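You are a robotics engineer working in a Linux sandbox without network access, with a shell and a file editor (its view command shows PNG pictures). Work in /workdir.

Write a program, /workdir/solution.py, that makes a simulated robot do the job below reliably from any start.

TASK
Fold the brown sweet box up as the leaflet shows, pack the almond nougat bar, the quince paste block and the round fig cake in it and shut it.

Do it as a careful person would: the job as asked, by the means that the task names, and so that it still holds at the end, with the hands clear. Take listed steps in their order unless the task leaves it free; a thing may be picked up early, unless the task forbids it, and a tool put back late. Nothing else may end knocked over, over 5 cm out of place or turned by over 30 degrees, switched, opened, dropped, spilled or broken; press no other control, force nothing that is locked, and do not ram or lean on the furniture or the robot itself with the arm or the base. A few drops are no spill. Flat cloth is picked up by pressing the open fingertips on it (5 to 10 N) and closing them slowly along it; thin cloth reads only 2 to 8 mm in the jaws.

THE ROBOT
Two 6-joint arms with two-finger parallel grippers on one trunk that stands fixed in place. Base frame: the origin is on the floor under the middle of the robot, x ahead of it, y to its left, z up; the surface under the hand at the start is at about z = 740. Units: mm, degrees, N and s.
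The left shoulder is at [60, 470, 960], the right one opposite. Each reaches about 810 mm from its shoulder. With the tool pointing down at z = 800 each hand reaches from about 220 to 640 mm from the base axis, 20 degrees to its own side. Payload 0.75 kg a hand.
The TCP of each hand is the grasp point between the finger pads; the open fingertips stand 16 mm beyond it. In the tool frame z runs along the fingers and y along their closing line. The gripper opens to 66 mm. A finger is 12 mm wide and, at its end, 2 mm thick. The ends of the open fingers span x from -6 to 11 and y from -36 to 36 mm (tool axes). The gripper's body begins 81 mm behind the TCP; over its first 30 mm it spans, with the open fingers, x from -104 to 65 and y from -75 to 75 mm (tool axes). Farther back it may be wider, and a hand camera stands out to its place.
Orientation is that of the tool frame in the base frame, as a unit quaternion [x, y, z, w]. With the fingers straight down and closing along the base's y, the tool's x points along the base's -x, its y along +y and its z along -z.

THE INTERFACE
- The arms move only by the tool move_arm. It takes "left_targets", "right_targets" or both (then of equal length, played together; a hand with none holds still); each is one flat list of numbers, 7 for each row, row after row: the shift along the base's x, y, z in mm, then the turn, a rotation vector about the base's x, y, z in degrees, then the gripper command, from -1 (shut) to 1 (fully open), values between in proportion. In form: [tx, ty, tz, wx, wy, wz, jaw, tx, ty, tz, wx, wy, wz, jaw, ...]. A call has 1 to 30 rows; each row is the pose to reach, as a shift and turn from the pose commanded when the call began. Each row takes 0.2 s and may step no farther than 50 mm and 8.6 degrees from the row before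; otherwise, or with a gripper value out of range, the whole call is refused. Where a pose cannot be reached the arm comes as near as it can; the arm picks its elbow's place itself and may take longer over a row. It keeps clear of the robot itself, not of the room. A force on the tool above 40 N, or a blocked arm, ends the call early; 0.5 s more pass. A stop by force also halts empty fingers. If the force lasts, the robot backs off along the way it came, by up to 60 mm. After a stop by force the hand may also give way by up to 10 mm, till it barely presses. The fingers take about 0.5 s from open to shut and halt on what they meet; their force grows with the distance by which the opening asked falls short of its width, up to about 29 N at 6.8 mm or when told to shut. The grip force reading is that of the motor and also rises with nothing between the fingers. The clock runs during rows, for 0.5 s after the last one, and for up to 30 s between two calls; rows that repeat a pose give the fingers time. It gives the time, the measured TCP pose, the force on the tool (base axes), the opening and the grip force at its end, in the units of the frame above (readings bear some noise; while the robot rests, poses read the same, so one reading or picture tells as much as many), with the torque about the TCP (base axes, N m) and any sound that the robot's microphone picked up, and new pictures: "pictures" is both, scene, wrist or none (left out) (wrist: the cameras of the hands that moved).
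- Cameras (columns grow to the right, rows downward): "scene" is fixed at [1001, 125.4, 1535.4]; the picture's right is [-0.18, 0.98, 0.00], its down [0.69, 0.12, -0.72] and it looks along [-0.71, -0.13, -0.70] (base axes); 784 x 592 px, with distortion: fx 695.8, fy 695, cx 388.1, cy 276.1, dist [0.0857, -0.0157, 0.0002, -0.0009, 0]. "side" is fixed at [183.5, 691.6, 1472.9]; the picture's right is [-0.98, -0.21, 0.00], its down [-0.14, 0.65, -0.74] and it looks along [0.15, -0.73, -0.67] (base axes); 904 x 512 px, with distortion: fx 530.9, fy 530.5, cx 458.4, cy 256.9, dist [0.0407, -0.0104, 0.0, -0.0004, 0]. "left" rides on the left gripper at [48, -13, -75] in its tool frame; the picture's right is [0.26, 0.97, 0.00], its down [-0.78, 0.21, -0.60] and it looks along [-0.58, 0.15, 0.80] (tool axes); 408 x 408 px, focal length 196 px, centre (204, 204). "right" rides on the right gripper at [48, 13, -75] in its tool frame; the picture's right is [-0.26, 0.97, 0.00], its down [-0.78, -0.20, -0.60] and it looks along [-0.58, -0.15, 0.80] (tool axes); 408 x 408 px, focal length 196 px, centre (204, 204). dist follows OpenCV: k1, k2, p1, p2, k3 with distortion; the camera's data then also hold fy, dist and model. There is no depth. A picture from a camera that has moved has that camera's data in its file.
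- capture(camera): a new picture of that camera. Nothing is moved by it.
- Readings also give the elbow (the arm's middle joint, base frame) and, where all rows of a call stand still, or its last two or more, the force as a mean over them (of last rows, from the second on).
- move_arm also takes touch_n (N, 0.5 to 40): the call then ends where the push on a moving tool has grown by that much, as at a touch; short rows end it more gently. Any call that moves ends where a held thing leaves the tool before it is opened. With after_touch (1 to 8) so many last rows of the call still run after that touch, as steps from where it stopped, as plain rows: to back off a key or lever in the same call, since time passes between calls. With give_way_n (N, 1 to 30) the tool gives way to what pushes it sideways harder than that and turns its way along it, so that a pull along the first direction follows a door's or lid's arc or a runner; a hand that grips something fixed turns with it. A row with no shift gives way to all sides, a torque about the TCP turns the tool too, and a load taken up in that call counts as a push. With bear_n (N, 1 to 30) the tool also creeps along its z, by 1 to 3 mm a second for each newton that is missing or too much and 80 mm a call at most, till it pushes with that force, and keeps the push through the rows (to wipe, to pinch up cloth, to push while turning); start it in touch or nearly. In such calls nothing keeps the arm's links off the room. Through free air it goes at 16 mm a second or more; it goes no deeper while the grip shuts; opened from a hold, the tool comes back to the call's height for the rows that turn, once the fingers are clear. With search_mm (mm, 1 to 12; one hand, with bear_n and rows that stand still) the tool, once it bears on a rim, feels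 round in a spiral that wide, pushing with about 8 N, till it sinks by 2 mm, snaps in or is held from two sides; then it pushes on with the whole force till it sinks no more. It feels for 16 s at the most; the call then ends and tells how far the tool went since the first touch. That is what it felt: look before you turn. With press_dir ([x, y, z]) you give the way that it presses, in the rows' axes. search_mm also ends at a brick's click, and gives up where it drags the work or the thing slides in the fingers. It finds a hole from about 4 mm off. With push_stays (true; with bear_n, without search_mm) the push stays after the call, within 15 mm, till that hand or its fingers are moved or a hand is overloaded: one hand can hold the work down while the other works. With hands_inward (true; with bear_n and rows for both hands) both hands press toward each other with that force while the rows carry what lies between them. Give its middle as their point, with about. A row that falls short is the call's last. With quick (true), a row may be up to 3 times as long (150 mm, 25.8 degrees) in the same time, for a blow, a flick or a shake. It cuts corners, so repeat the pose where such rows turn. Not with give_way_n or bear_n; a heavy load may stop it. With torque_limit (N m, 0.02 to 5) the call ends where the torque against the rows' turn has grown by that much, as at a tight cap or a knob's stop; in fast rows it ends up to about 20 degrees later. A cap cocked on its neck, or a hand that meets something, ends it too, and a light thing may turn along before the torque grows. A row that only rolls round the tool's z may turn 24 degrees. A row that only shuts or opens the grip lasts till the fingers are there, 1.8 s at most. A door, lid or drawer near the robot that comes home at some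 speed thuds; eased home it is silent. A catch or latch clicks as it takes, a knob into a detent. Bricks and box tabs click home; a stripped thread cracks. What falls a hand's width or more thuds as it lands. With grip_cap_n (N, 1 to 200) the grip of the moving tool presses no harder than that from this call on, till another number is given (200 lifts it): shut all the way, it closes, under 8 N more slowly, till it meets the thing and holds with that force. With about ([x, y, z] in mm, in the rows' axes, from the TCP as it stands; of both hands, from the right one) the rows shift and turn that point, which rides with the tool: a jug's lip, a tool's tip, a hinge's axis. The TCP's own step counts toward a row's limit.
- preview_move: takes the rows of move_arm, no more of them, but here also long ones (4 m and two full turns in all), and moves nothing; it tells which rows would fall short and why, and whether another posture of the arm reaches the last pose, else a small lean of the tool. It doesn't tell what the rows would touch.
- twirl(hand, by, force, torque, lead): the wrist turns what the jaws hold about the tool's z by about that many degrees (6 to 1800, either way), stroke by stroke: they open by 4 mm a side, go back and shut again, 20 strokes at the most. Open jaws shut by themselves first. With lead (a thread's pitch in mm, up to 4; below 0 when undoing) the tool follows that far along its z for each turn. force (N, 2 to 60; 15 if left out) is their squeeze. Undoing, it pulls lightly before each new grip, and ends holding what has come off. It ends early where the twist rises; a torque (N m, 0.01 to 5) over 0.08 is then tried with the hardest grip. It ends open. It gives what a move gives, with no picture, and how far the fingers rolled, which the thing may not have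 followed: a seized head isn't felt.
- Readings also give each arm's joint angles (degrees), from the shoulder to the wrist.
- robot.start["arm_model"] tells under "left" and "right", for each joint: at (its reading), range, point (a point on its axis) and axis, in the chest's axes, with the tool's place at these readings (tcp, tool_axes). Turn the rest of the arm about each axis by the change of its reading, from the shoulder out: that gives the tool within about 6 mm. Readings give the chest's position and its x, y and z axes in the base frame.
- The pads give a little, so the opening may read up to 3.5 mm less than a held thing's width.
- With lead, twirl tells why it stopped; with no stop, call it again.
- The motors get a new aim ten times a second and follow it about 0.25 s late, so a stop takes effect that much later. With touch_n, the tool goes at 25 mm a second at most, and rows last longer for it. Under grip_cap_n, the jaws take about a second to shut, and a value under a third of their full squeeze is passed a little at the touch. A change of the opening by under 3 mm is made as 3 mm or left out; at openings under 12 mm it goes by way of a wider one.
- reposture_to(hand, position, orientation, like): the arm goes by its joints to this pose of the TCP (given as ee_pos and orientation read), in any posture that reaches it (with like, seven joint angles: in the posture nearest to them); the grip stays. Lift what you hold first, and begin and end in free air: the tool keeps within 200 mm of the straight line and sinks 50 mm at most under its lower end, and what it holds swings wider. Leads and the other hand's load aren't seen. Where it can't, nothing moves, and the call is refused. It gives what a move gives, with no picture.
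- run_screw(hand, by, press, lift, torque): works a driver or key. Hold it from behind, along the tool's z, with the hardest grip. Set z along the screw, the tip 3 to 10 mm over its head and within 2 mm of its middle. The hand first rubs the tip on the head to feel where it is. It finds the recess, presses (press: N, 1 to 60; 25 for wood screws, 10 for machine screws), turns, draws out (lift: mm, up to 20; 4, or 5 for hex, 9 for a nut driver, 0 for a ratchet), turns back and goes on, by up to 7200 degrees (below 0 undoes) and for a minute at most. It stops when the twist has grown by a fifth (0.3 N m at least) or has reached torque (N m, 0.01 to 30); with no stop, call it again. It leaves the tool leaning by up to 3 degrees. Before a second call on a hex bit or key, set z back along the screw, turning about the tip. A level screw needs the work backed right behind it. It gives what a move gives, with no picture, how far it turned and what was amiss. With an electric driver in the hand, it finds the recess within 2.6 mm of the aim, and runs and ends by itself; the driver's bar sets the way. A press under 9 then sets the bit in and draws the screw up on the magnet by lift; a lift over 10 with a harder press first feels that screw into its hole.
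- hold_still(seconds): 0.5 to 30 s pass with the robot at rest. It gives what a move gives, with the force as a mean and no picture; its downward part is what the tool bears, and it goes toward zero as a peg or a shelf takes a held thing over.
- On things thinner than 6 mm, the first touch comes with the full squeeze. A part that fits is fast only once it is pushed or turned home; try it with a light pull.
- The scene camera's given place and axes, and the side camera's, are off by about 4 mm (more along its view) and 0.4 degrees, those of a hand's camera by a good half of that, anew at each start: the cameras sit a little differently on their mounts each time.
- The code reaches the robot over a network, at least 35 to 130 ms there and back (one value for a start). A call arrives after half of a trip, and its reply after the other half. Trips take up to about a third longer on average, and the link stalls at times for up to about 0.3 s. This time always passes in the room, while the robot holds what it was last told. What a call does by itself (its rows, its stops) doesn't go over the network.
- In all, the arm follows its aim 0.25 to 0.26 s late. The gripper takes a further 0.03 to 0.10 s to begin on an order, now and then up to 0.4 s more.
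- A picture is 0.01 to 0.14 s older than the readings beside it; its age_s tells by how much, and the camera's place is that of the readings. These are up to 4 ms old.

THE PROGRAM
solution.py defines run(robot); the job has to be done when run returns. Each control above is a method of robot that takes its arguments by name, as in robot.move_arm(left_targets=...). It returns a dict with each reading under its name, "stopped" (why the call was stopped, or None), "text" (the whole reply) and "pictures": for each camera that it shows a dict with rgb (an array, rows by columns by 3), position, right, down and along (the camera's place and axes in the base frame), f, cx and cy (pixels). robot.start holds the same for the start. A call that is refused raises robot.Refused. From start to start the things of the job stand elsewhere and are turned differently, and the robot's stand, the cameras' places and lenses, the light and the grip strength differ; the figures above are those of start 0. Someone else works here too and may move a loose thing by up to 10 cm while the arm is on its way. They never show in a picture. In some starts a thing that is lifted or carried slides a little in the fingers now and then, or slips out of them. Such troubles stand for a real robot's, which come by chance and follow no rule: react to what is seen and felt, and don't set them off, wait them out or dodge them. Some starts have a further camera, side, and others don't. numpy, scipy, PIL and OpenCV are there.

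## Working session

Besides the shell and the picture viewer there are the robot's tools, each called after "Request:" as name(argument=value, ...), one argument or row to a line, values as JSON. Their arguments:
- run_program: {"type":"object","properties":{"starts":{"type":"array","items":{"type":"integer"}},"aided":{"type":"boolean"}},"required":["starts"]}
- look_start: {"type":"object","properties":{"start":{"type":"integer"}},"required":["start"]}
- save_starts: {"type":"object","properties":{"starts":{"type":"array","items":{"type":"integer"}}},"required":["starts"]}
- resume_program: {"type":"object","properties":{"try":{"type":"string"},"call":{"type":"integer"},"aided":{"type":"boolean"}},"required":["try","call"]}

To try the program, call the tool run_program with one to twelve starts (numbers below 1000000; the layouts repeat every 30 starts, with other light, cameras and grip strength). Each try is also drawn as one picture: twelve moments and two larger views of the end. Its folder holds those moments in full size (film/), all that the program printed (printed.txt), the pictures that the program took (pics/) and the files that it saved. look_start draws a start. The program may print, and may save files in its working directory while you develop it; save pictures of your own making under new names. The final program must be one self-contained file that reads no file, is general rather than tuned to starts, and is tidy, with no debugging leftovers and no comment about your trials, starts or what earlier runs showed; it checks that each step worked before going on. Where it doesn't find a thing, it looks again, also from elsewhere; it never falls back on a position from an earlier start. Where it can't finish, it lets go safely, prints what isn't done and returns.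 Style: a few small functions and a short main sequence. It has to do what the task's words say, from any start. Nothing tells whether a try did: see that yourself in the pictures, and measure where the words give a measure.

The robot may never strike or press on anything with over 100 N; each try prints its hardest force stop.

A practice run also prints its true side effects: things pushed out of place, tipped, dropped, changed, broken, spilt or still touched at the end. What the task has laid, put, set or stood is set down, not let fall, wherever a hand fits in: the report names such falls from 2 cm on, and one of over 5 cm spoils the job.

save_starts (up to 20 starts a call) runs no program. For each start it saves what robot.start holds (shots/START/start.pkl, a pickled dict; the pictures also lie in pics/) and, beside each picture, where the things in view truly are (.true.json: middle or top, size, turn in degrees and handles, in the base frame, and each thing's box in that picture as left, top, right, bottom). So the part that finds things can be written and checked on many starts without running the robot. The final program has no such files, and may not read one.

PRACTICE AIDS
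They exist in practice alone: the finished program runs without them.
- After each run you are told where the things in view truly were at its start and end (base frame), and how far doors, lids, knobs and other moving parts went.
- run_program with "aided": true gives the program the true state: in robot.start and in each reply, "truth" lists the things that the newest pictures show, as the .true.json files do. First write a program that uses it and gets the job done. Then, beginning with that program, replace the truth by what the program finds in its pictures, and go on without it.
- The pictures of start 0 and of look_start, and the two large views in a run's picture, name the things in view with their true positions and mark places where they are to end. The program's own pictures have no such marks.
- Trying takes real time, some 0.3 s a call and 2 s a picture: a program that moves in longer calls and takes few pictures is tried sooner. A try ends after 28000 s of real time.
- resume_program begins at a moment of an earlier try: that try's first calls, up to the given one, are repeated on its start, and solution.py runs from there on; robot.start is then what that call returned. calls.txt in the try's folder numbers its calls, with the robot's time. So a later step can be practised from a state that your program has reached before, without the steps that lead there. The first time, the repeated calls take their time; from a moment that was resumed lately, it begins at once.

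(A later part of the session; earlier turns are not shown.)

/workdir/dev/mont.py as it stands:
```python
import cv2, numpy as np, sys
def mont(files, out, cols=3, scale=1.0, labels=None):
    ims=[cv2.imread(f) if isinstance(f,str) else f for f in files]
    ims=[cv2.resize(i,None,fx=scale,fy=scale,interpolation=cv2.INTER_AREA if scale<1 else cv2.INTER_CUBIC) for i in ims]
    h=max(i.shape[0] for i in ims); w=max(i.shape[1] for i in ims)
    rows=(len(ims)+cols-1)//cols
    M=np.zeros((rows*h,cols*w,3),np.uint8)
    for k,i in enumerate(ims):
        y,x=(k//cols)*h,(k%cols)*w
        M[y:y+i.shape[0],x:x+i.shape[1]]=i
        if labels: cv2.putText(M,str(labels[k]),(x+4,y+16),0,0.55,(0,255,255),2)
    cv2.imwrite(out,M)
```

```bash
cd /workdir; cat src/a_geom.py src/b_model.py src/d_motion.py
```

```text
import cv2
import numpy as np
from scipy.ndimage import gaussian_filter1d, map_coordinates, minimum_filter1d
from scipy.spatial.transform import Rotation

# ------------------------------------------------------------------ geometry (mm, degrees)

X, Y, Z = np.eye(3)
TABLE = 740.0
HANDS = ("left", "right")


def unit(v):
    return np.asarray(v, float) / np.linalg.norm(v)


def rot(axis, degrees):
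    return cv2.Rodrigues(unit(axis) * np.radians(degrees))[0]


def from_rotvec(degrees):
    return cv2.Rodrigues(np.radians(np.asarray(degrees, float)))[0]


def rotvec(R):
    return Rotation.from_matrix(R).as_rotvec(degrees=True)


def pose(R=np.eye(3), p=(0, 0, 0)):
    T = np.eye(4)
    T[:3, :3], T[:3, 3] = R, p
    return T


def inv(T):
    return pose(T[:3, :3].T, -T[:3, 3] @ T[:3, :3])


def turn_about(point, axis, degrees):
    R = rot(axis, degrees)
    return pose(R, point - R @ point)


def apply(T, points):
    return np.asarray(points, float) @ T[:3, :3].T + T[:3, 3]


def nudged(T, step):
    """T shifted by step[:3] and turned about its own origin by step[3:], in base axes."""
    return pose(from_rotvec(step[3:]) @ T[:3, :3], T[:3, 3] + step[:3])


def step_between(A, B):
    return np.r_[B[:3, 3] - A[:3, 3], rotvec(B[:3, :3] @ A[:3, :3].T)]


def in_polygon(polygon, points):
    x, y = points[:, 0, None], points[:, 1, None]
    a = np.asarray(polygon, float)
    b = np.roll(a, -1, 0)
    across = a[:, 0] + (y - a[:, 1]) * (b[:, 0] - a[:, 0]) / (b[:, 1] - a[:, 1] + 1e-9)
    return (((a[:, 1] > y) != (b[:, 1] > y)) & (x < across)).sum(1) % 2 == 1


class Chain:
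    """The kinematics of one arm."""

    JOINTS = [0, 1, 3, 4, 5, 6]

    def __init__(self, start, hand):
        model, chest = start["arm_model"][hand], np.array(start["chest position"])
        self.at, self.limits, points, axes = (
            np.array(model[key])[self.JOINTS] for key in ("at", "range", "point", "axis"))
        self.points, self.axes = points + chest, np.array([unit(a) for a in axes])
        axes = Rotation.from_matrix(np.array(model["tool_axes"]).T).as_matrix()
        self.tool = pose(axes, np.array(model["tcp"]) + chest)

    def links(self, q):
        """The tool's pose, and a point on each joint's axis with that axis."""
        T, points, axes = np.eye(4), [], []
        for point, axis, turn in zip(self.points, self.axes, q - self.at):
            points.append(apply(T, point))
            axes.append(T[:3, :3] @ axis)
            T = T @ turn_about(point, axis, turn)
        return T @ self.tool, np.array(points), np.array(axes)

    def fk(self, q):
        return self.links(q)[0]

    def jacobian(self, q):
        T, points, axes = self.links(q)
        return T, np.vstack([np.radians(np.cross(axes, T[:3, 3] - points)).T, axes.T])

    def ik(self, T, q):
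        """The joint angles near q that give the pose T, or None."""
        q = np.array(q, float)
        for _ in range(40):
            here, J = self.jacobian(q)
            miss = step_between(here, T)
            if np.abs(miss).max() < 0.02:
                return q
            step = np.linalg.solve(J.T @ J + 1e-3 * np.eye(6), J.T @ miss)
            q += step * min(1, 20 / np.abs(step).max())
        return None

    def margin(self, q):
        return min((q - self.limits[:, 0]).min(), (self.limits[:, 1] - q).min())


# ------------------------------------------------------------------ the blank
# Box frame: origin in the middle of the bottom panel, Y toward the lid, Z up.

CARD = 3.0


def both_sides(half):
    return half + [(-x, y) for x, y in half[::-1]]


def mirrored(outline, sx, sy=1):
    return [(sx * x, sy * y) for x, y in outline][::sx * sy]


def blank_panels():
    """name: (parent, point on the crease, crease axis, outline lying flat, anticlockwise)."""
    ear = [(94.5, 93), (142.5, 93), (142.5, 136), (133, 153.3), (94.5, 153.3)]
    wing = [(87, 153), (100.5, 158.5), (114.5, 174), (131.5, 205), (131.5, 308), (87, 326)]
    inner = [(33, -208.5), (35, -211.5), (65, -211.5), (67, -208.5), (85.5, -208.5), (88, -156.5)]
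    side = [(91.5, -93), (144.5, -93), (144.5, 93), (91.5, 93)]
    panels = {
        "base": (None, 0 * X, X, both_sides([(91.5, -96.5), (91.5, 96.5)])),
        "front": ("base", -96.5 * Y, -X, both_sides([(91.5, -149.5), (91.5, -96.5)])),
        "top": ("front", -149.5 * Y, -X, both_sides([(88, -156.5), (88, -149.5)])),
        "inner": ("top", -156.5 * Y, -X, both_sides(inner)),
        "back": ("base", 96.5 * Y, X, both_sides([(91.5, 96.5), (91.5, 149.5)])),
        "lid": ("back", 149.5 * Y, X, both_sides([(87, 149.5), (87, 332.5)])),
        "flap": ("lid", 332.5 * Y, X, both_sides([(82, 332.5), (70.5, 376.5)])),
    }
    for s, tag in ((1, "R"), (-1, "L")):
        panels["side" + tag] = ("base", s * 91.5 * X, -s * Y, mirrored(side, s))
        panels["earF" + tag] = ("side" + tag, -93 * Y, -X, mirrored(ear, s, -1))
        panels["earB" + tag] = ("side" + tag, 93 * Y, X, mirrored(ear, s))
        panels["wing" + tag] = ("lid", s * 87 * X, -s * Y, mirrored(wing, s))
    return panels


PANELS = blank_panels()
NAMES = list(PANELS)
FOLDS = NAMES[1:]


def panel_frames(box, angles):
    """For each panel, the map from flat-blank coordinates to the base frame."""
    frames = {"base": box}
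    for name in FOLDS:
        parent, point, axis, _ = PANELS[name]
        frames[name] = frames[parent] @ turn_about(point, axis, angles.get(name, 0))
    return frames


def carried_by(fold, name):
    return name is not None and (name == fold or carried_by(fold, PANELS[name][0]))


CUT, SLIT, CREASE = range(3)


def blank_marks(spacing=5):
    """Points along the cuts, slits and creases: rows of x, y, outward normal, kind, panel."""
    def on_card(p):
        return any(in_polygon(panel[3], p[None])[0] for panel in PANELS.values())

    marks = [(s * x, -91.2, 0, 1, SLIT, 0) for s in (1, -1) for x in range(35, 66, 4)]
    for index, (name, (parent, point, axis, outline)) in enumerate(PANELS.items()):
        corners = np.array(outline, float)
        for a, b in zip(corners, np.roll(corners, -1, 0)):
            normal, count = unit([b[1] - a[1], a[0] - b[0]]), int(np.linalg.norm(b - a) / spacing)
            for p in a + np.outer((np.arange(count) + 0.5) / max(count, 1), b - a):
                if not on_card(p + 0.5 * normal):
                    marks.append((*p, *normal, CUT, index))
                    if name.startswith("ear") and on_card(p + 6 * normal):
                        marks.append((*(p + 1.5 * normal), *normal, SLIT, index))
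                elif parent and abs((p - point[:2]) @ normal) < 0.1:
                    marks.append((*p, *normal, CREASE, index))
    return np.array(marks)


MARKS = blank_marks()
CARRIES = np.array([[carried_by(fold, name) for fold in FOLDS] for name in NAMES])


# ------------------------------------------------------------------ moving

TIP = np.array([2.5, 0, 16.0])  # the middle of the fingertips in the tool frame
OPEN = 66.0


class Failed(Exception):
    """A step that cannot be finished."""


def tool(tip, along, closing, finger=0.0):
    """The tool pose with its fingers along `along`, and the fingertip at tool y = finger on `tip`."""
    z = unit(along)
    y = unit(closing - (closing @ z) * z)
    R = np.array([np.cross(y, z), y, z]).T
    return pose(R, np.asarray(tip, float) - R @ (TIP + finger * Y))


def between(A, B, share):
    return nudged(A, step_between(A, B) * share)


class Arm:
    """One arm: its readings, the pose last commanded, and where it truly is."""

    def __init__(self, hand, world, start):
        self.hand, self.world, self.chain = hand, world, world.chains[hand]
        self.update(start)
        self.commanded, self.gap, self.aim_q = self.read, OPEN, self.q
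        self.bias = np.zeros(6)
        self.goal = self.true

    def update(self, reply):
        hand = self.hand
        self.q = np.array(reply[hand + "_joint angles"])[Chain.JOINTS]
        self.read = pose(Rotation.from_quat(reply[hand + "_orientation"]).as_matrix(), reply[hand + "_ee_pos"])
        self.width, self.force = reply[hand + "_grip_width"], np.array(reply[hand + "_ft_force"])

    @property
    def true(self):
        return self.world.correction(self.hand, self.q) @ self.read

    @property
    def aimed(self):
        return self.world.correction(self.hand, self.aim_q) @ self.commanded

    def solve(self, T, q):
        """The joint readings near q at which the tool truly is at T, or None if out of reach."""
        error = self.world[self.hand + " joints"]
        q = self.chain.ik(inv(self.world.foot(self.hand)) @ T, q + error)
        return q - error if q is not None and self.chain.margin(q - error) > 0.3 else None

    def command_for(self, T):
        q = self.solve(T, self.aim_q)
        if q is None:
            raise Failed(f"the {self.hand} hand cannot reach {T[:3, 3].round()}")
        self.aim_q = q
        return self.chain.fk(q)


class Rig:
    """The robot with what it knows of its world."""

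    def __init__(self, robot):
        self.robot = robot
        self.world = World({hand: Chain(robot.start, hand) for hand in HANDS})
        self.arms = {hand: Arm(hand, self.world, robot.start) for hand in HANDS}
        self.fixed = [name for name in robot.start["pictures"] if name not in HANDS]

    def move(self, paths, speed=25, rest=0, **options):
        """Take arms through waypoints (true pose, finger gap), at most `speed` mm a row."""
        rows = {arm: [] for arm in paths}
        at = {arm: (arm.aimed, arm.gap) for arm in paths}
        for waypoints in zip(*paths.values()):
            ends = {arm: (nudged(T, arm.bias), gap) for arm, (T, gap) in zip(paths, waypoints)}
            spans = np.array([step_between(at[arm][0], ends[arm][0]) for arm in paths])
            count = 1 + int(max(np.linalg.norm(spans[:, :3], axis=1).max() / speed,
                                np.linalg.norm(spans[:, 3:], axis=1).max() / 7))
            for arm in paths:
                (A, a), (B, b) = at[arm], ends[arm]
                rows[arm] += [(arm.command_for(between(A, B, share)), a + (b - a) * share)
                              for share in np.arange(1, count + 1) / count]
            at = ends
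        for arm in paths:
            arm.goal = paths[arm][-1][0]
            rows[arm] += rows[arm][-1:] * rest
        for first in range(0, len(rows[arm]), 30):
            reply = self.send({arm: r[first:first + 30] for arm, r in rows.items()}, **options)
            if reply["stopped"]:
                break
        return reply

    def send(self, rows, **options):
        targets = {arm.hand + "_targets": [float(v) for T, gap in r for v in (
            *step_between(arm.commanded, T), np.clip(2 * gap / OPEN - 1, -1, 1))] for arm, r in rows.items()}
        reply = self.robot.move_arm(**targets, **options)
        for arm in self.arms.values():
            arm.update(reply)
        for arm, r in rows.items():
            arm.commanded, arm.gap = r[-1]
            if reply["stopped"]:
                arm.commanded, arm.aim_q, arm.goal, arm.bias = arm.read, arm.q, arm.true, np.zeros(6)
        return reply

    def go(self, arm, T, gap=None, **options):
        return self.move({arm: [(T, arm.gap if gap is None else gap)]}, **options)

    def settle(self, arm, within=1.0, tries=5, free=(1, 1, 1)):
        """Lean the command against sag and friction till the fingertips are at their goal."""
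        for _ in range(tries):
            miss = step_between(arm.true @ pose(p=TIP), arm.goal @ pose(p=TIP))
            miss[:3] *= free
            if np.linalg.norm(miss[:3]) < within:
                return True
            arm.bias += miss * [1, 1, 1, 0.5, 0.5, 0.5]
            self.go(arm, arm.goal)
        return False

    def view(self, name):
        picture = self.robot.capture(camera=name)["pictures"][name]
        return View(name, picture, self.arms[name].q if name in HANDS else None)
```

```bash
cd /workdir; cat src/c_vision.py; cat dev/lib.py; cat solution.py
```

```text
# ------------------------------------------------------------------ seeing


def camera_pose(picture):
    axes = np.array([picture["right"], picture["down"], picture["along"]]).T
    return pose(Rotation.from_matrix(axes).as_matrix(), picture["position"])


def project(picture, camera, points):
    q = (points - camera[:3, 3]) @ camera[:3, :3]
    depth = np.maximum(q[..., 2], 5)
    x, y = q[..., 0] / depth, q[..., 1] / depth
    if "dist" in picture:
        k1, k2, p1, p2, k3 = picture["dist"]
        r = np.minimum(x * x + y * y, 1.5)
        bend = 1 + k1 * r + k2 * r * r + k3 * r ** 3
        x, y = (x * bend + 2 * p1 * x * y + p2 * (r + 2 * x * x),
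                y * bend + p1 * (r + 2 * y * y) + 2 * p2 * x * y)
    return np.stack([picture["f"] * x + picture["cx"],
                     picture.get("fy", picture["f"]) * y + picture["cy"]], -1)


def first_hit(frames, eye, points):
    """How far along each ray (0 at the eye, 1 at the point) card is first met, and which panel."""
    reach, which = np.full(len(points), np.inf), np.full(len(points), -1)
    for index, name in enumerate(NAMES):
        back = inv(frames[name])
        e, d = apply(back, eye), (points - eye) @ back[:3, :3].T
        t = (np.sign(e[2]) * CARD / 2 - e[2]) / (d[:, 2] + 1e-9)
        hit = (t > 0) & (t < reach) & in_polygon(PANELS[name][3], e + t[:, None] * d)
        reach[hit], which[hit] = t[hit], index
    return reach, which


class View:
    """One picture, with the arm's joint readings if its camera rides on a hand."""

    def __init__(self, name, picture, q=None):
        self.name, self.picture, self.q = name, picture, q
        self.read = camera_pose(picture)
        rgb = picture["rgb"].astype(np.float32)
        red, green, blue = np.moveaxis(np.log(rgb + 12), 2, 0)
        self.channels = red - green, green - blue, np.log(rgb.mean(2) + 10), rgb.max(2)

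    def profiles(self, uv, normal, offsets):
        along = np.c_[-normal[:, 1], normal[:, 0]][:, None]
        line = uv[:, None] + offsets[:, None] * normal[:, None]
        lines = np.array([line + k * along for k in (-1.5, 0, 1.5)])
        return [map_coordinates(c, [lines[..., 1], lines[..., 0]], order=1, mode="nearest").mean(0)
                for c in self.channels]


def visible_marks(view, camera, frames, angles):
    """The marks that should show: their rows, places, pixels and outward normals in the picture."""
    eye, kind, panel = camera[:3, 3], MARKS[:, 4], MARKS[:, 5].astype(int)
    F = np.array([frames[name] for name in NAMES])[panel]
    points = np.einsum("nij,nj->ni", F[:, :3, :2], MARKS[:, :2]) + F[:, :3, 3]
    outward, face = np.einsum("nij,nj->ni", F[:, :3, :2], MARKS[:, 2:4]), F[:, :3, 2]
    facing = np.sign(((eye - points) * face).sum(1))
    rim_shows = (kind == CUT) & (((eye - points) * outward).sum(1) > 0)
    points = points + face * (CARD / 2 * np.where(rim_shows, -facing, facing))[:, None]
    distance = np.linalg.norm(points - eye, axis=1)
    across = np.cross(np.cross(face, outward), points - eye)
    across *= (np.sign((across * outward).sum(1)) / (np.linalg.norm(across, axis=1) + 1e-9))[:, None]
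    uv = project(view.picture, camera, points)
    normal = project(view.picture, camera, points + np.cross(face, outward)) - uv
    normal = np.c_[normal[:, 1], -normal[:, 0]] / (np.linalg.norm(normal, axis=1)[:, None] + 1e-9)
    normal *= np.sign(((project(view.picture, camera, points + across) - uv) * normal).sum(1))[:, None]
    size = np.array(view.channels[0].shape[::-1])
    shown = ((points - eye) @ camera[:3, 2] > 20) & (uv > 3).all(1) & (uv < size - 4).all(1)
    reach, which = first_hit(frames, eye, points)
    shown &= (reach > 1 - 4 / distance) | (which == panel)
    pixel = (distance / view.picture["f"])[:, None]
    beyond = [first_hit(frames, eye, points + across * np.maximum(k * pixel, k))[1] for k in (2.5, 5)]
    bent = np.abs([0] + [angles[name] for name in FOLDS])[panel] > 8
    shown &= np.where(kind == CUT, (beyond[0] < 0) & (beyond[1] < 0), (facing > 0) & ~bent)
    return MARKS[shown], points[shown], uv[shown], normal[shown]


def find_marks(view, kind, uv, normal, span):
    """Search along each normal for its mark; gives which were found, and where."""
    offsets = np.arange(-span - 6, span + 6.1, 0.5)
    red, _, light, value = view.profiles(uv, normal, offsets)
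    lit = minimum_filter1d(value, 13) > 55
    cut = -gaussian_filter1d(red, 2.5, order=1) * 6.3 / 0.06 * lit
    cut *= np.roll(red, 6, 1) > -0.03
    flanks = np.minimum(np.roll(red, 12, 1), np.roll(red, -12, 1)) > -0.02
    slit = gaussian_filter1d(light, 2.5, order=2) * 80 * flanks
    crease = gaussian_filter1d(light, 5, order=2) * 2400
    crease *= (minimum_filter1d(red, 25) > -0.02) & (minimum_filter1d(value, 25) > 70)
    score = np.choose(kind.astype(int)[:, None], [cut, slit, crease])[:, 12:-12]
    offsets = offsets[12:-12]
    best = (np.minimum(score, 4 + score / 20) * np.exp(-0.5 * (offsets / span) ** 2)).argmax(1)
    inner, rows = np.clip(best, 1, len(offsets) - 2), np.arange(len(best))
    a, b, c = (score[rows, inner + k] for k in (-1, 0, 1))
    shift = offsets[inner] + np.clip(0.25 * (a - c) / (a - 2 * b + c - 1e-9), -1, 1)
    return (b > 1) & (best == inner), uv + shift[:, None] * normal


class World:
    """What is known of the box, the arms' joint errors and the cameras' mounts, with its spread."""

    SPREADS = {
        "box": [30, 30, 0.3, 0.05, 0.05, 8], "folds": [0.05] * len(FOLDS),
        "left joints": [1.5, 1.2, 1.5, 3, 3, 3.5], "right joints": [1.5, 1.2, 1.5, 3, 3, 3.5],
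        "left foot": [1.5] * 3 + [0.2] * 3, "right foot": [1.5] * 3 + [0.2] * 3,
        "left": [2, 2, 2, 0.3, 0.3, 0.3], "right": [2, 2, 2, 0.3, 0.3, 0.3],
        "scene": [5, 5, 5, 0.4, 0.4, 0.4], "side": [5, 5, 5, 0.4, 0.4, 0.4],
        "left play": [0.7] * 3 + [0.15] * 3, "right play": [0.7] * 3 + [0.15] * 3,
    }

    def __init__(self, chains):
        self.chains = chains
        ends = np.cumsum([len(s) for s in self.SPREADS.values()])
        self.part = {k: np.arange(e - len(s), e) for (k, s), e in zip(self.SPREADS.items(), ends)}
        self.x = np.zeros(ends[-1])
        self.cov = np.diag(np.concatenate(list(self.SPREADS.values())) ** 2)

    def __getitem__(self, key):
        return self.x[self.part[key]]

    def reset(self, index, value, spread):
        self.x[index] = value
        self.cov[index, :] = self.cov[:, index] = 0
        self.cov[index, index] = np.square(spread)

    def expect(self, **folds):
        """Give folds a new guess, each as (angle, spread)."""
        for name, (angle, spread) in folds.items():
            self.reset(self.part["folds"][FOLDS.index(name)], angle, spread)

    def loosen(self, shift, turn):
        index = self.part["box"][[0, 1, 5]]
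        self.cov[index, index] += np.square([shift, shift, turn])

    @property
    def box(self):
        x = self["box"]
        return pose(from_rotvec([x[3], x[4], 0]) @ rot(Z, x[5]), x[:3])

    @property
    def angles(self):
        return dict(zip(FOLDS, self["folds"]))

    @property
    def frames(self):
        return panel_frames(self.box, self.angles)

    def correction(self, hand, q):
        """The map from where a hand is read to where it is."""
        chain = self.chains[hand]
        return self.foot(hand) @ chain.fk(q + self[hand + " joints"]) @ inv(chain.fk(q))

    def foot(self, hand):
        """How the arm as a whole stands off its nominal place."""
        shoulder = pose(p=self.chains[hand].points[1])
        return nudged(shoulder, self[hand + " foot"]) @ inv(shoulder)

    def camera(self, view):
        mount = self[view.name]
        camera = view.read @ pose(from_rotvec(mount[3:]), mount[:3])
        if view.q is None:
            return camera
        return nudged(self.correction(view.name, view.q) @ camera, self[view.name + " play"])

    def slopes(self, view, camera, frames, points, panel, normal):
        """How each point's distance from its mark in the picture changes with the state."""
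        uv = project(view.picture, camera, points)
        g = np.array([((project(view.picture, camera, points + 0.1 * a) - uv) * normal).sum(1) * 10
                      for a in (X, Y, Z)]).T

        def turning(point, axes):
            return np.radians(np.cross(points - point, g) @ np.transpose(axes))

        J = np.zeros((len(points), len(self.x)))
        J[:, self.part["box"]] = np.c_[g, turning(self["box"][:3], np.eye(3))]
        for k, name in enumerate(FOLDS):
            F, (_, point, axis, _) = frames[name], PANELS[name]
            J[:, self.part["folds"][k]] = turning(apply(F, point), F[:3, :3] @ axis) * CARRIES[panel, k]
        J[:, self.part[view.name]] = -np.c_[g @ camera[:3, :3], turning(camera[:3, 3], camera[:3, :3].T)]
        if view.q is not None:
            J[:, self.part[view.name + " play"]] = -np.c_[g, turning(camera[:3, 3], np.eye(3))]
            _, pivots, axes = self.chains[view.name].links(view.q + self[view.name + " joints"])
            J[:, self.part[view.name + " foot"]] = -np.c_[g, turning(pivots[1], np.eye(3))]
            J[:, self.part[view.name + " joints"]] = -np.array(list(map(turning, pivots, axes))).T
        return J, uv

    def observe(self, views, rounds=7):
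        """Fit the state to these pictures, narrowing the search round by round."""
        for hand in HANDS:
            self.reset(self.part[hand + " play"], 0, self.SPREADS[hand + " play"])
        prior, known, spread = self.x.copy(), np.linalg.inv(self.cov), self.cov
        for step in range(rounds):
            found, frames = [], self.frames
            for view in views:
                camera = self.camera(view)
                marks, points, uv, normal = visible_marks(view, camera, frames, self.angles)
                panel = marks[:, 5].astype(int)
                J, _ = self.slopes(view, camera, frames, points, panel, normal)
                doubt = np.sqrt(np.einsum("ni,ij,nj->n", J, spread, J))
                span = np.clip(2.2 * doubt * 0.62 ** step, 2.5, 40)
                usable = span < np.array([99, 20, 9])[marks[:, 4].astype(int)]
                seen, where = np.zeros(len(span), bool), uv.copy()
                for low, high in ((0, 3), (3, 5), (5, 9), (9, 16), (16, 26), (26, 40)):
                    pick = usable & (span > low) & (span <= high)
                    if pick.any():
                        seen[pick], where[pick] = find_marks(view, marks[pick, 4], uv[pick], normal[pick], high)
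                miss = ((uv - where) * normal).sum(1)
                found.append((J[seen], miss[seen], span[seen], marks[seen]))
                view.tally = marks, seen & (np.abs(miss) < 1.5), uv, where
            J, miss, span, marks = (np.concatenate(part) for part in zip(*found))
            move = np.zeros(len(self.x))
            for _ in range(6):
                weight = np.where(marks[:, 4] == CREASE, 0.3, 1) / (0.45 * span) ** 2
                weight /= 1 + ((miss + J @ move) / (0.25 * span)) ** 2
                H = known + J.T @ (J * weight[:, None])
                move = -np.linalg.solve(H, J.T @ (weight * miss) + known @ (self.x - prior))
            self.x += move
        self.cov = np.linalg.inv(H)


import glob,os
for _f in sorted(glob.glob('/workdir/src/[a-y]_*.py')): exec(compile(open(_f).read(),_f,'exec'))
import pickle,json,time
from mont import mont
np.set_printoptions(suppress=True,precision=1,linewidth=170)
def draw(view,camera,frames,sc=1,col=(0,0,255),marks=True,lines=True):
    c=view.picture
    im=cv2.resize(c['rgb'][:,:,::-1],None,fx=sc,fy=sc,interpolation=cv2.INTER_CUBIC)
    if lines:
      for n,(_,_,_,poly) in PANELS.items():
        P=np.c_[poly,np.zeros(len(poly))]
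        for a,b in zip(P,np.roll(P,-1,0)):
            W=apply(frames[n],np.linspace(a,b,12)); W=W[(W-camera[:3,3])@camera[:3,2]>10]
            if len(W)>1:
                uv=np.clip((project(c,camera,W)+.5)*sc-.5,-5000,5000)
                cv2.polylines(im,[(uv*16).astype(np.int32)],False,col,1,cv2.LINE_AA,4)
    if marks and hasattr(view,'tally'):
        m,ok,uv,wh=view.tally[:4]
        for o,u in zip(ok,uv): cv2.circle(im,tuple(((u+.5)*sc).astype(int).tolist()),1,(255,0,0) if o else (0,255,255),-1)
    return im
def truthd(things):
    mp={'brown sweet box':'base','back wall':'back','front wall':'front','wall top':'top','inner wall':'inner','lid':'lid','lid flap':'flap','left side':'sideL','right side':'sideR','left lid wing':'wingL','right lid wing':'wingR','left back ear':'earBL','right back ear':'earBR','left front ear':'earFL','right front ear':'earFR'}
    return {mp.get(t['name'].replace('brown sweet box ',''),t['name']):t for t in things}
def start_truth(i):
    T={}
    for c in ['scene','side','left','right']: T.update(truthd(json.load(open(f'/workdir/shots/{i%30}/pics/000_{c}.true.json'))['things']))
    return T
def true_box(i):
    T=start_truth(i); loc={'back':(0,123),'lid':(0,241),'flap':(0,354.6),'inner':(0,-182.6),'base':(0,0),'front':(0,-123),'top':(0,-153),'sideL':(-118,0),'sideR':(118,0),'wingL':(-107.8,244.7),'wingR':(107.8,244.7),'earBL':(-118,122.5),'earBR':(118,122.5),'earFL':(-118,-122.5)}
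    a=np.array([complex(*v) for k,v in loc.items() if k in T]); b=np.array([complex(*T[k]['centre'][:2]) for k in loc if k in T])
    r=((b-b.mean())*np.conj(a-a.mean())).sum(); r/=abs(r); o=b.mean()-r*a.mean()
    return np.array([o.real,o.imag,741.5,0,0,np.degrees(np.angle(r))])
class Dev(Rig):
    def __init__(s,robot,resume=None):
        if resume:
            s.__dict__.update(pickle.load(open(resume,'rb'))); s.robot=robot
        else: super().__init__(robot); s.n=0
        s.f=open('log.txt','w',buffering=1); s.t0=time.time(); s.calls=[]; s.shots=[]; s.time=0
        s.L,s.R=s.arms['left'],s.arms['right']
    def log(s,*a): print(f'[{s.n} t={s.time} w={time.time()-s.t0:.0f}]',*a,file=s.f)
    def send(s,rows,**o):
        r=super().send(rows,**o); s.n+=1; s.time=r['time_s']
        for a in rows:
            s.calls.append((a.hand,[x[0] for x in rows[a]],a.q,a.aim_q,a.read,a.force))
            s.log(' ',a.hand[0],len(rows[a]),'tip',apply(inv(s.world.box)@a.true,TIP),'miss',step_between(a.goal@pose(p=TIP),a.true@pose(p=TIP)),'bias',a.bias[:3],'w',a.width,'F',a.force,r['stopped'] or '',[l for l in r['text'].split('\n') if 'sound' in l.lower() or 'reach' in l or 'heard' in l] or '')
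        return r
    def view(s,name):
        r=s.robot.capture(camera=name); s.n+=1
        v=View(name,r['pictures'][name],s.arms[name].q if name in HANDS else None); v.truth=truthd(r.get('truth') or []); v.n=s.n
        v.state=(s.world.x.copy(),s.world.cov.copy(),{h:(a.true,a.width) for h,a in s.arms.items()})
        pickle.dump((v.name,v.picture,v.q,v.truth,v.state),open(f'v{s.n:04d}_{name}.pkl','wb'))
        return v
    def snap(s,label,*names):
        T={}
        for n in names:
            v=s.view(n); T.update(v.truth); s.shots.append((f'{s.n} {label}',v))
        b=T.get('base',{})
        s.log('SNAP',label,b.get('centre'),b.get('yaw'),b.get('tilt'),{k:t['now'] for k,t in T.items() if abs(t.get('now',0))>0.5})
        return T
    def mark(s,name):
        pickle.dump({k:v for k,v in s.__dict__.items() if k not in('robot','f','calls','shots')},open(name+'.pkl','wb')); s.log('MARK',name,'call',s.n)
    def sheet(s,cols=4):
        ims=[]
        for l,v in s.shots:
            im=v.picture['rgb'][:,:,::-1]
            if v.q is None:
                c=project(v.picture,v.read,apply(s.world.box,[0,40,20])); d=np.linalg.norm(v.read[:3,3]-s.world.box[:3,3]); k=408/(560*v.picture['f']/d)
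                im=cv2.warpAffine(im,np.array([[k,0,204-k*c[0]],[0,k,204-k*c[1]]]),(408,408),flags=cv2.INTER_CUBIC)
            ims.append(im.copy())
        if ims: mont(ims,'sheet.png',cols,1,[l for l,v in s.shots])
        pickle.dump(s.calls,open('calls.pkl','wb'))
def guard(robot,f,resume=None):
    import traceback
    g=Dev(robot,resume)
    try: f(g)
    except Exception: g.log(traceback.format_exc()); print(traceback.format_exc()[-600:])
    g.sheet()
DOWN=np.diag([-1.,1,-1])
def calibrate0(g,st):
    w=g.world; w.reset(w.part['box'],true_box(st),[3,3,.3,.05,.05,1])
    w.observe([View(n,g.robot.start['pictures'][n]) for n in g.fixed])
    P=[([340,150,900],25,10,20),([380,110,840],15,-15,100),([300,130,830],35,15,60),([340,90,850],30,-10,0)]
    g.move({a:[(pose(DOWN,[330,sg*330,980]),66)] for a,sg in((g.L,1),(g.R,-1))},speed=45)
    for a,sg in((g.L,1),(g.R,-1)):
        for p,t,u,v in P:
            g.go(a,pose(rot(X,-sg*t)@rot(Y,u)@rot(Z,-sg*v)@DOWN,np.array(p)*[1,sg,1]),speed=45,rest=1); w.observe([g.view(a.hand)])
        g.go(a,pose(DOWN,[330,sg*280,900]),speed=45)
    g.log('box',w['box'],'err',w['box']-true_box(st),[(h,w[h+' joints'],w[h]) for h in HANDS])
def _boxpts(x,y,z,n=3):
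    return np.array(np.meshgrid(np.linspace(*x,n),np.linspace(*y,n),np.linspace(*z,n))).reshape(3,-1).T
def gripper_pts(gap,hand='right',n=10):
    F=[]
    for s in(1,-1):
        for z in np.r_[np.linspace(17,-42,2*n),-50,-60,-75]:
            k=min(17-z,59)/59; x0,x1=-4-28*k,8+19*k
            if z<-55: x0,x1=-27,18
            for x in np.linspace(x0,x1,5):
                for y in(gap/2+2*k,gap/2+2+27*k): F.append((x,s*y,z))
    s=1 if hand=='right' else -1
    body=np.r_[_boxpts((-36,22),(-76,76),(-103,-76),6),_boxpts((-110,-55),(-22,22),(-135,-90),4),_boxpts((40,60),(s*3,s*23),(-92,-70)),_boxpts((-35,30),(-35,35),(-230,-103),5)]
    return np.array(F),body
def clearances(g,Ts):
    from scipy.spatial import cKDTree
    P={h:[apply(T,p) for p in gripper_pts(gap,h)] for h,(T,gap) in Ts.items()}; out={}
    for h,(F,Bd) in P.items():
        A=np.r_[F,Bd]; out[h[0]+'plat']=np.hypot(np.maximum(A[:,0]-185,0),np.maximum(np.maximum(A[:,2]-833,785-A[:,2]),0)).min(); out[h[0]+'table']=Bd[:,2].min()-740
    out['hands']=cKDTree(np.vstack(P['left'])).query(np.vstack(P['right']))[0].min()
    return out
class Dry(Dev):
    """no robot: checks reach and clearances"""
    def send(s,rows,**o):
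        worst={}
        for k in range(len(list(rows.values())[0])):
            for a,r in rows.items():
                q=a.chain.ik(r[k][0],a.q); jump=np.abs(q-a.q).max(); a.q=q; a.commanded=a.read=r[k][0]; a.width=a.gap=r[k][1]
                worst[a.hand[0]+'lim']=min(worst.get(a.hand[0]+'lim',99),a.chain.margin(q)); worst[a.hand[0]+'q5']=min(worst.get(a.hand[0]+'q5',99),abs(q[4]))
            for n,v in clearances(s,{h:(a.true,a.gap) for h,a in s.arms.items()}).items(): worst[n]=min(worst.get(n,999),v)
        s.n+=1; bad={n:round(float(v)) for n,v in worst.items() if v<{'lim':5,'q5':12,'plat':30,'table':10,'ands':20}[n[1:]]}
        if bad: print('dry',s.n,s.label,[(a.hand[0],apply(inv(s.world.box)@a.true,TIP).round().tolist()) for a in rows],bad)
        return {'stopped':None}
    label=''
    def view(s,name): s.n+=1; return None
    def snap(s,label,*names): s.n+=len(names); s.label=label; return {}
    def mark(s,name): s.label=name
    def log(s,*a): pass
def dry(f,st=None,resume=None):
    class Rb: start=pickle.load(open(f'/workdir/shots/{st or 0}/start.pkl','rb'))
    cwd=os.getcwd(); os.chdir('/tmp'); g=Dry(Rb,resume); os.chdir(cwd); World.observe=lambda *a,**k:None
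    for a in g.arms.values(): a.q=a.aim_q; a.read=a.commanded; a.bias=a.bias*0
    f(g); print('dry ok',g.n)
import sys; sys.path.insert(0,'/workdir/dev')
from lib import *
def main(g):
    L,R=g.L,g.R; w=g.world; B=w.box
    T=B@tool([100,20,60],[-.1,.3,-1],-X)
    def rep(t): g.log('>',t,'cmd',R.commanded[:3,3]-T[:3,3],'read',R.read[:3,3]-T[:3,3],'rot',step_between(R.commanded,R.read)[3:],'dq',R.q-R.aim_q,'F',R.force)
    g.go(R,T,30,speed=40); rep('arr')
    for i in range(2): R.update(g.robot.hold_still(seconds=1.5)); g.n+=1; rep('hold')
    g.go(R,T); rep('same')
    for ax,n in((Z,'z'),(X,'x'),(Y,'y')):
        for k in [3,6,9,12,15,12,9,6,3,0,-3]:
            g.go(R,pose(p=ax*k)@T); rep(n)
    for k in range(3):
        g.move({R:[(pose(p=Z*s*a)@T,30) for a in(9,6,3) for s in(1,-1)]+[(T,30)]}); rep('dither')
        g.go(R,pose(p=[X,Y,Z][k]*40)@T); g.go(R,T,speed=5); rep('back')
def run(robot): guard(robot,main,'/workdir/runs/009_start19/cal.pkl')
if __name__=='__main__': dry(main,19)
```

View /workdir/start0/pics/000_scene.png

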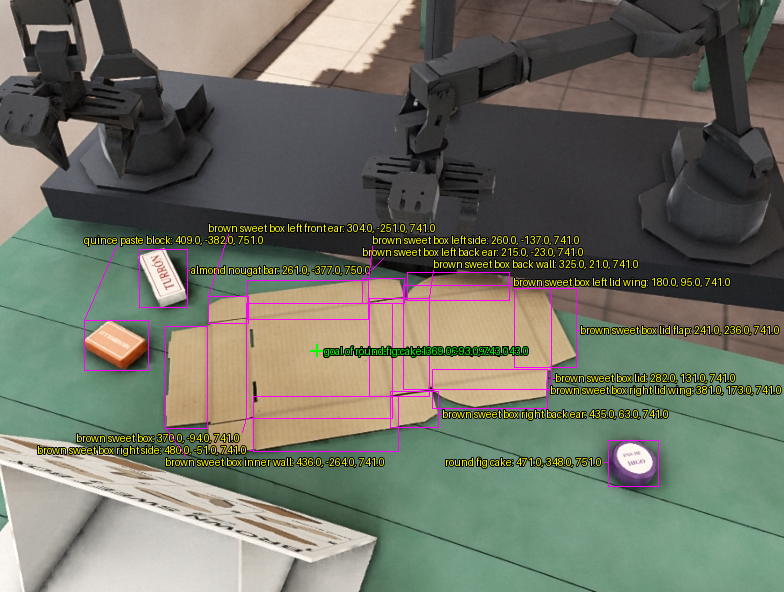

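```bash
cd /workdir; ls runs/010_start19 runs/009_start19; cat runs/009_start19/log.txt | cut -c1-220 | tail -40; ls *.png dev/*.png /tmp/*.png 2>/dev/null | head -40
```

```text
runs/009_start19:
cal.pkl
calls.pkl
calls.txt
down.pkl
film
film.png
log.txt
pics
printed.txt
sheet.png
solution.py
v0003_left.pkl
v0005_left.pkl
v0007_left.pkl
v0009_left.pkl
v0012_right.pkl
v0014_right.pkl
v0016_right.pkl
v0018_right.pkl
v0027_right.pkl
v0029_right.pkl
v0031_right.pkl
v0033_right.pkl
v0035_right.pkl
v0037_right.pkl
v0039_right.pkl
v0040_side.pkl

runs/010_start19:
calls.pkl
calls.txt
film
film.png
log.txt
printed.txt
solution.py
[1 t=2.9 w=5]   l 8 tip [-100.7  517.8  228.3] miss [ 1.7 -3.8  5.8 -0.5  0.3  0.3] bias [0. 0. 0.] w 66.1 F [ 3.1 -0.7  1.2]  
[1 t=2.9 w=5]   r 8 tip [ -69.9 -140.3  224.5] miss [ 0.5 -2.7  2.  -0.2 -0.2 -0. ] bias [0. 0. 0.] w 66.1 F [ 1.8 -0.4  0.5]  
[2 t=4.7 w=8]   l 6 tip [-87.9 338.4 146.5] miss [-1.6  2.   2.3 -0.5  0.8  0.7] bias [0. 0. 0.] w 66.1 F [-3.2  1.9  0.4]  
[4 t=8.7 w=14]   l 14 tip [-34.5 305.4  90.7] miss [-0.1  2.6  7.6 -0.   2.3  0.2] bias [0. 0. 0.] w 66.1 F [0.4 0.7 1.8]  
[6 t=11.6 w=20]   l 9 tip [-126.1  311.9   83.8] miss [-1.7 -1.5  9.  -0.7  1.4 -0.3] bias [0. 0. 0.] w 66.1 F [0.4 0.2 0.7]  
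[8 t=14.9 w=25]   l 11 tip [-80.8 280.1  88.9] miss [-3.8  5.4 -5.5  0.5  0.7  0.2] bias [0. 0. 0.] w 66.1 F [-0.8  0.6 -1.9]  
[10 t=17.0 w=29]   l 5 tip [-97.7 467.5 148.6] miss [ 1.1 -4.8  6.2 -0.9  0.2  0.5] bias [0. 0. 0.] w 66.1 F [ 2.1 -1.5 -0.7]  
[11 t=18.8 w=32]   r 6 tip [-70.6  42.3 141.6] miss [ 0.7 -6.6 -2.6 -0.3  0.1 -1.1] bias [0. 0. 0.] w 66.1 F [-2.4 -2.2  0.6]  
[13 t=22.6 w=37]   r 14 tip [-25.6  82.1  83.5] miss [-1.3 -4.6  0.5  0.2  1.1 -0.1] bias [0. 0. 0.] w 66.1 F [-1.2  0.4  1.3]  
[15 t=25.4 w=40]   r 9 tip [-115.9   68.8   75.7] miss [-1.3  0.4  0.9  0.3  0.3  0. ] bias [0. 0. 0.] w 66.1 F [1.  1.9 0.4]  
[17 t=28.5 w=45]   r 11 tip [-74.1 104.2  84.9] miss [-2.7 -7.7 -9.5 -1.2  0.5 -0.5] bias [0. 0. 0.] w 66.1 F [-0.2 -0.4 -1.4]  
[19 t=30.7 w=48]   r 5 tip [-75.1 -86.3 143.3] miss [ 0.8  0.1  0.8 -0.2  0.1 -0. ] bias [0. 0. 0.] w 66.1 F [ 2.   0.9 -0.6]  
[19 t=30.7 w=48] box [ 407.1 -197.   741.5    0.     0.    -2.5] err [ 3.5 -1.3  0.   0.   0.   0.1] [('left', array([ 0.1,  0.4, -0.6,  0.4, -0.4,  0.2]), array([ 1.4,  1.2,  1.2,  0.2,  0. , -0. ])), ('right', array([ 
[19 t=30.7 w=48] MARK cal call 19
[20 t=34.9 w=51]   l 15 tip [-31.2  81.2  58.6] miss [-0.9  6.2 -1.4  0.5  1.8 -0.6] bias [0. 0. 0.] w 0.0 F [-2.4  4.1  2.2]  
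[20 t=34.9 w=51]   r 15 tip [132.9   0.1  57.6] miss [-4.5  1.4 -5.9  0.1  1.8 -0.1] bias [0. 0. 0.] w 28.9 F [-4.1 -1.4  0.3]  
[21 t=37.0 w=55]   l 8 tip [-27.   74.2   4.7] miss [ 2.9 -0.9 12.7 -0.9  1.2 -0.2] bias [0. 0. 0.] w 0.0 F [-0.4  2.5  9. ]  
[22 t=38.0 w=56]   r 2 tip [133.9  -0.6  13.9] miss [-3.5  0.6 -1.7  0.1  1.1  0. ] bias [0. 0. 0.] w 28.9 F [1.  0.6 0.9]  
[23 t=38.9 w=58]   r 1 tip [133.8  -1.1  11.3] miss [-3.6  0.2 -4.3  0.3  1.2  0.2] bias [ 3.5 -0.6  1.7] w 28.9 F [-3.4 -1.5  1.8]  
[24 t=39.7 w=59]   r 1 tip [135.6  -1.3  13.2] miss [-1.9 -0.2 -2.4  0.   0.9  0.2] bias [ 7.1 -0.8  6. ] w 28.9 F [-4.3 -1.4  1.1]  
[25 t=41.3 w=62]   r 4 tip [138.6  -0.8   3.4] miss [1.1 0.2 5.9 0.1 0.6 0. ] bias [ 7.1 -0.8  6. ] w 28.5 F [-9.  -3.3  6.1]  
[25 t=41.3 w=62] MARK down call 25
[26 t=43.1 w=67]   r 6 tip [130.3  -4.4   3.4] miss [10.7 -3.8  3.9  0.7 -0.5 -0.9] bias [ 7.1 -0.8  6. ] w 31.5 F [9.3 2.9 4. ]  
[27 t=43.1 w=68] SNAP push [404.0, -200.0, 741.0] -3.0 0 {}
[28 t=44.4 w=71]   r 3 tip [125.3  -7.5   3.9] miss [ 5.8 -6.7 -7.3  0.2  0.5 -0.4] bias [ 7.1 -0.8  6. ] w 31.5 F [ 7.7  1.9 -2.5]  
[29 t=44.4 w=72] SNAP a10 [399.0, -200.0, 741.0] -4.0 0 {}
[30 t=45.8 w=75]   r 3 tip [119.1  -8.2  12.2] miss [  3.   -7.3 -10.   -0.2   1.1  -0.3] bias [ 7.1 -0.8  6. ] w 31.2 F [ 5.9  1.7 -2.4]  
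[31 t=45.8 w=75] SNAP a25 [398.0, -200.0, 741.0] -5.0 0 {}
[32 t=47.5 w=78]   r 5 tip [107.   -8.8  28.5] miss [ 2.5 -7.8 -8.7 -0.2  1.2 -0.3] bias [ 7.1 -0.8  6. ] w 31.2 F [ 5.8  1.3 -1.6]  
[33 t=47.5 w=79] SNAP a50 [398.0, -200.0, 741.0] -5.0 0 {}
[34 t=49.6 w=83]   r 7 tip [80.3 -8.6 40.4] miss [ 4.1 -7.7 -7.2 -0.3  1.2 -0.4] bias [ 7.1 -0.8  6. ] w 31.2 F [ 4.8  1.8 -1.4]  
[35 t=49.6 w=84] SNAP a90 [398.0, -200.0, 741.0] -5.0 0 {}
[36 t=51.8 w=88]   r 7 tip [52.2 -7.2 31.1] miss [ 4.3 -6.3 -6.1 -0.3  1.1 -0.7] bias [ 7.1 -0.8  6. ] w 31.2 F [ 5.5  1.6 -1.7]  
[37 t=51.8 w=88] SNAP a130 [398.0, -200.0, 741.0] -5.0 0 {}
[38 t=54.5 w=93]   r 10 tip [74.1 -4.5 84.6] miss [-1.5 -3.3 -8.9 -0.1  1.6  0.3] bias [ 7.1 -0.8  6. ] w 31.2 F [-0.5  0.8 -2.4]  
[40 t=54.5 w=96] SNAP rel [398.0, -200.0, 741.0] -5.0 0 {}
m1.png
```

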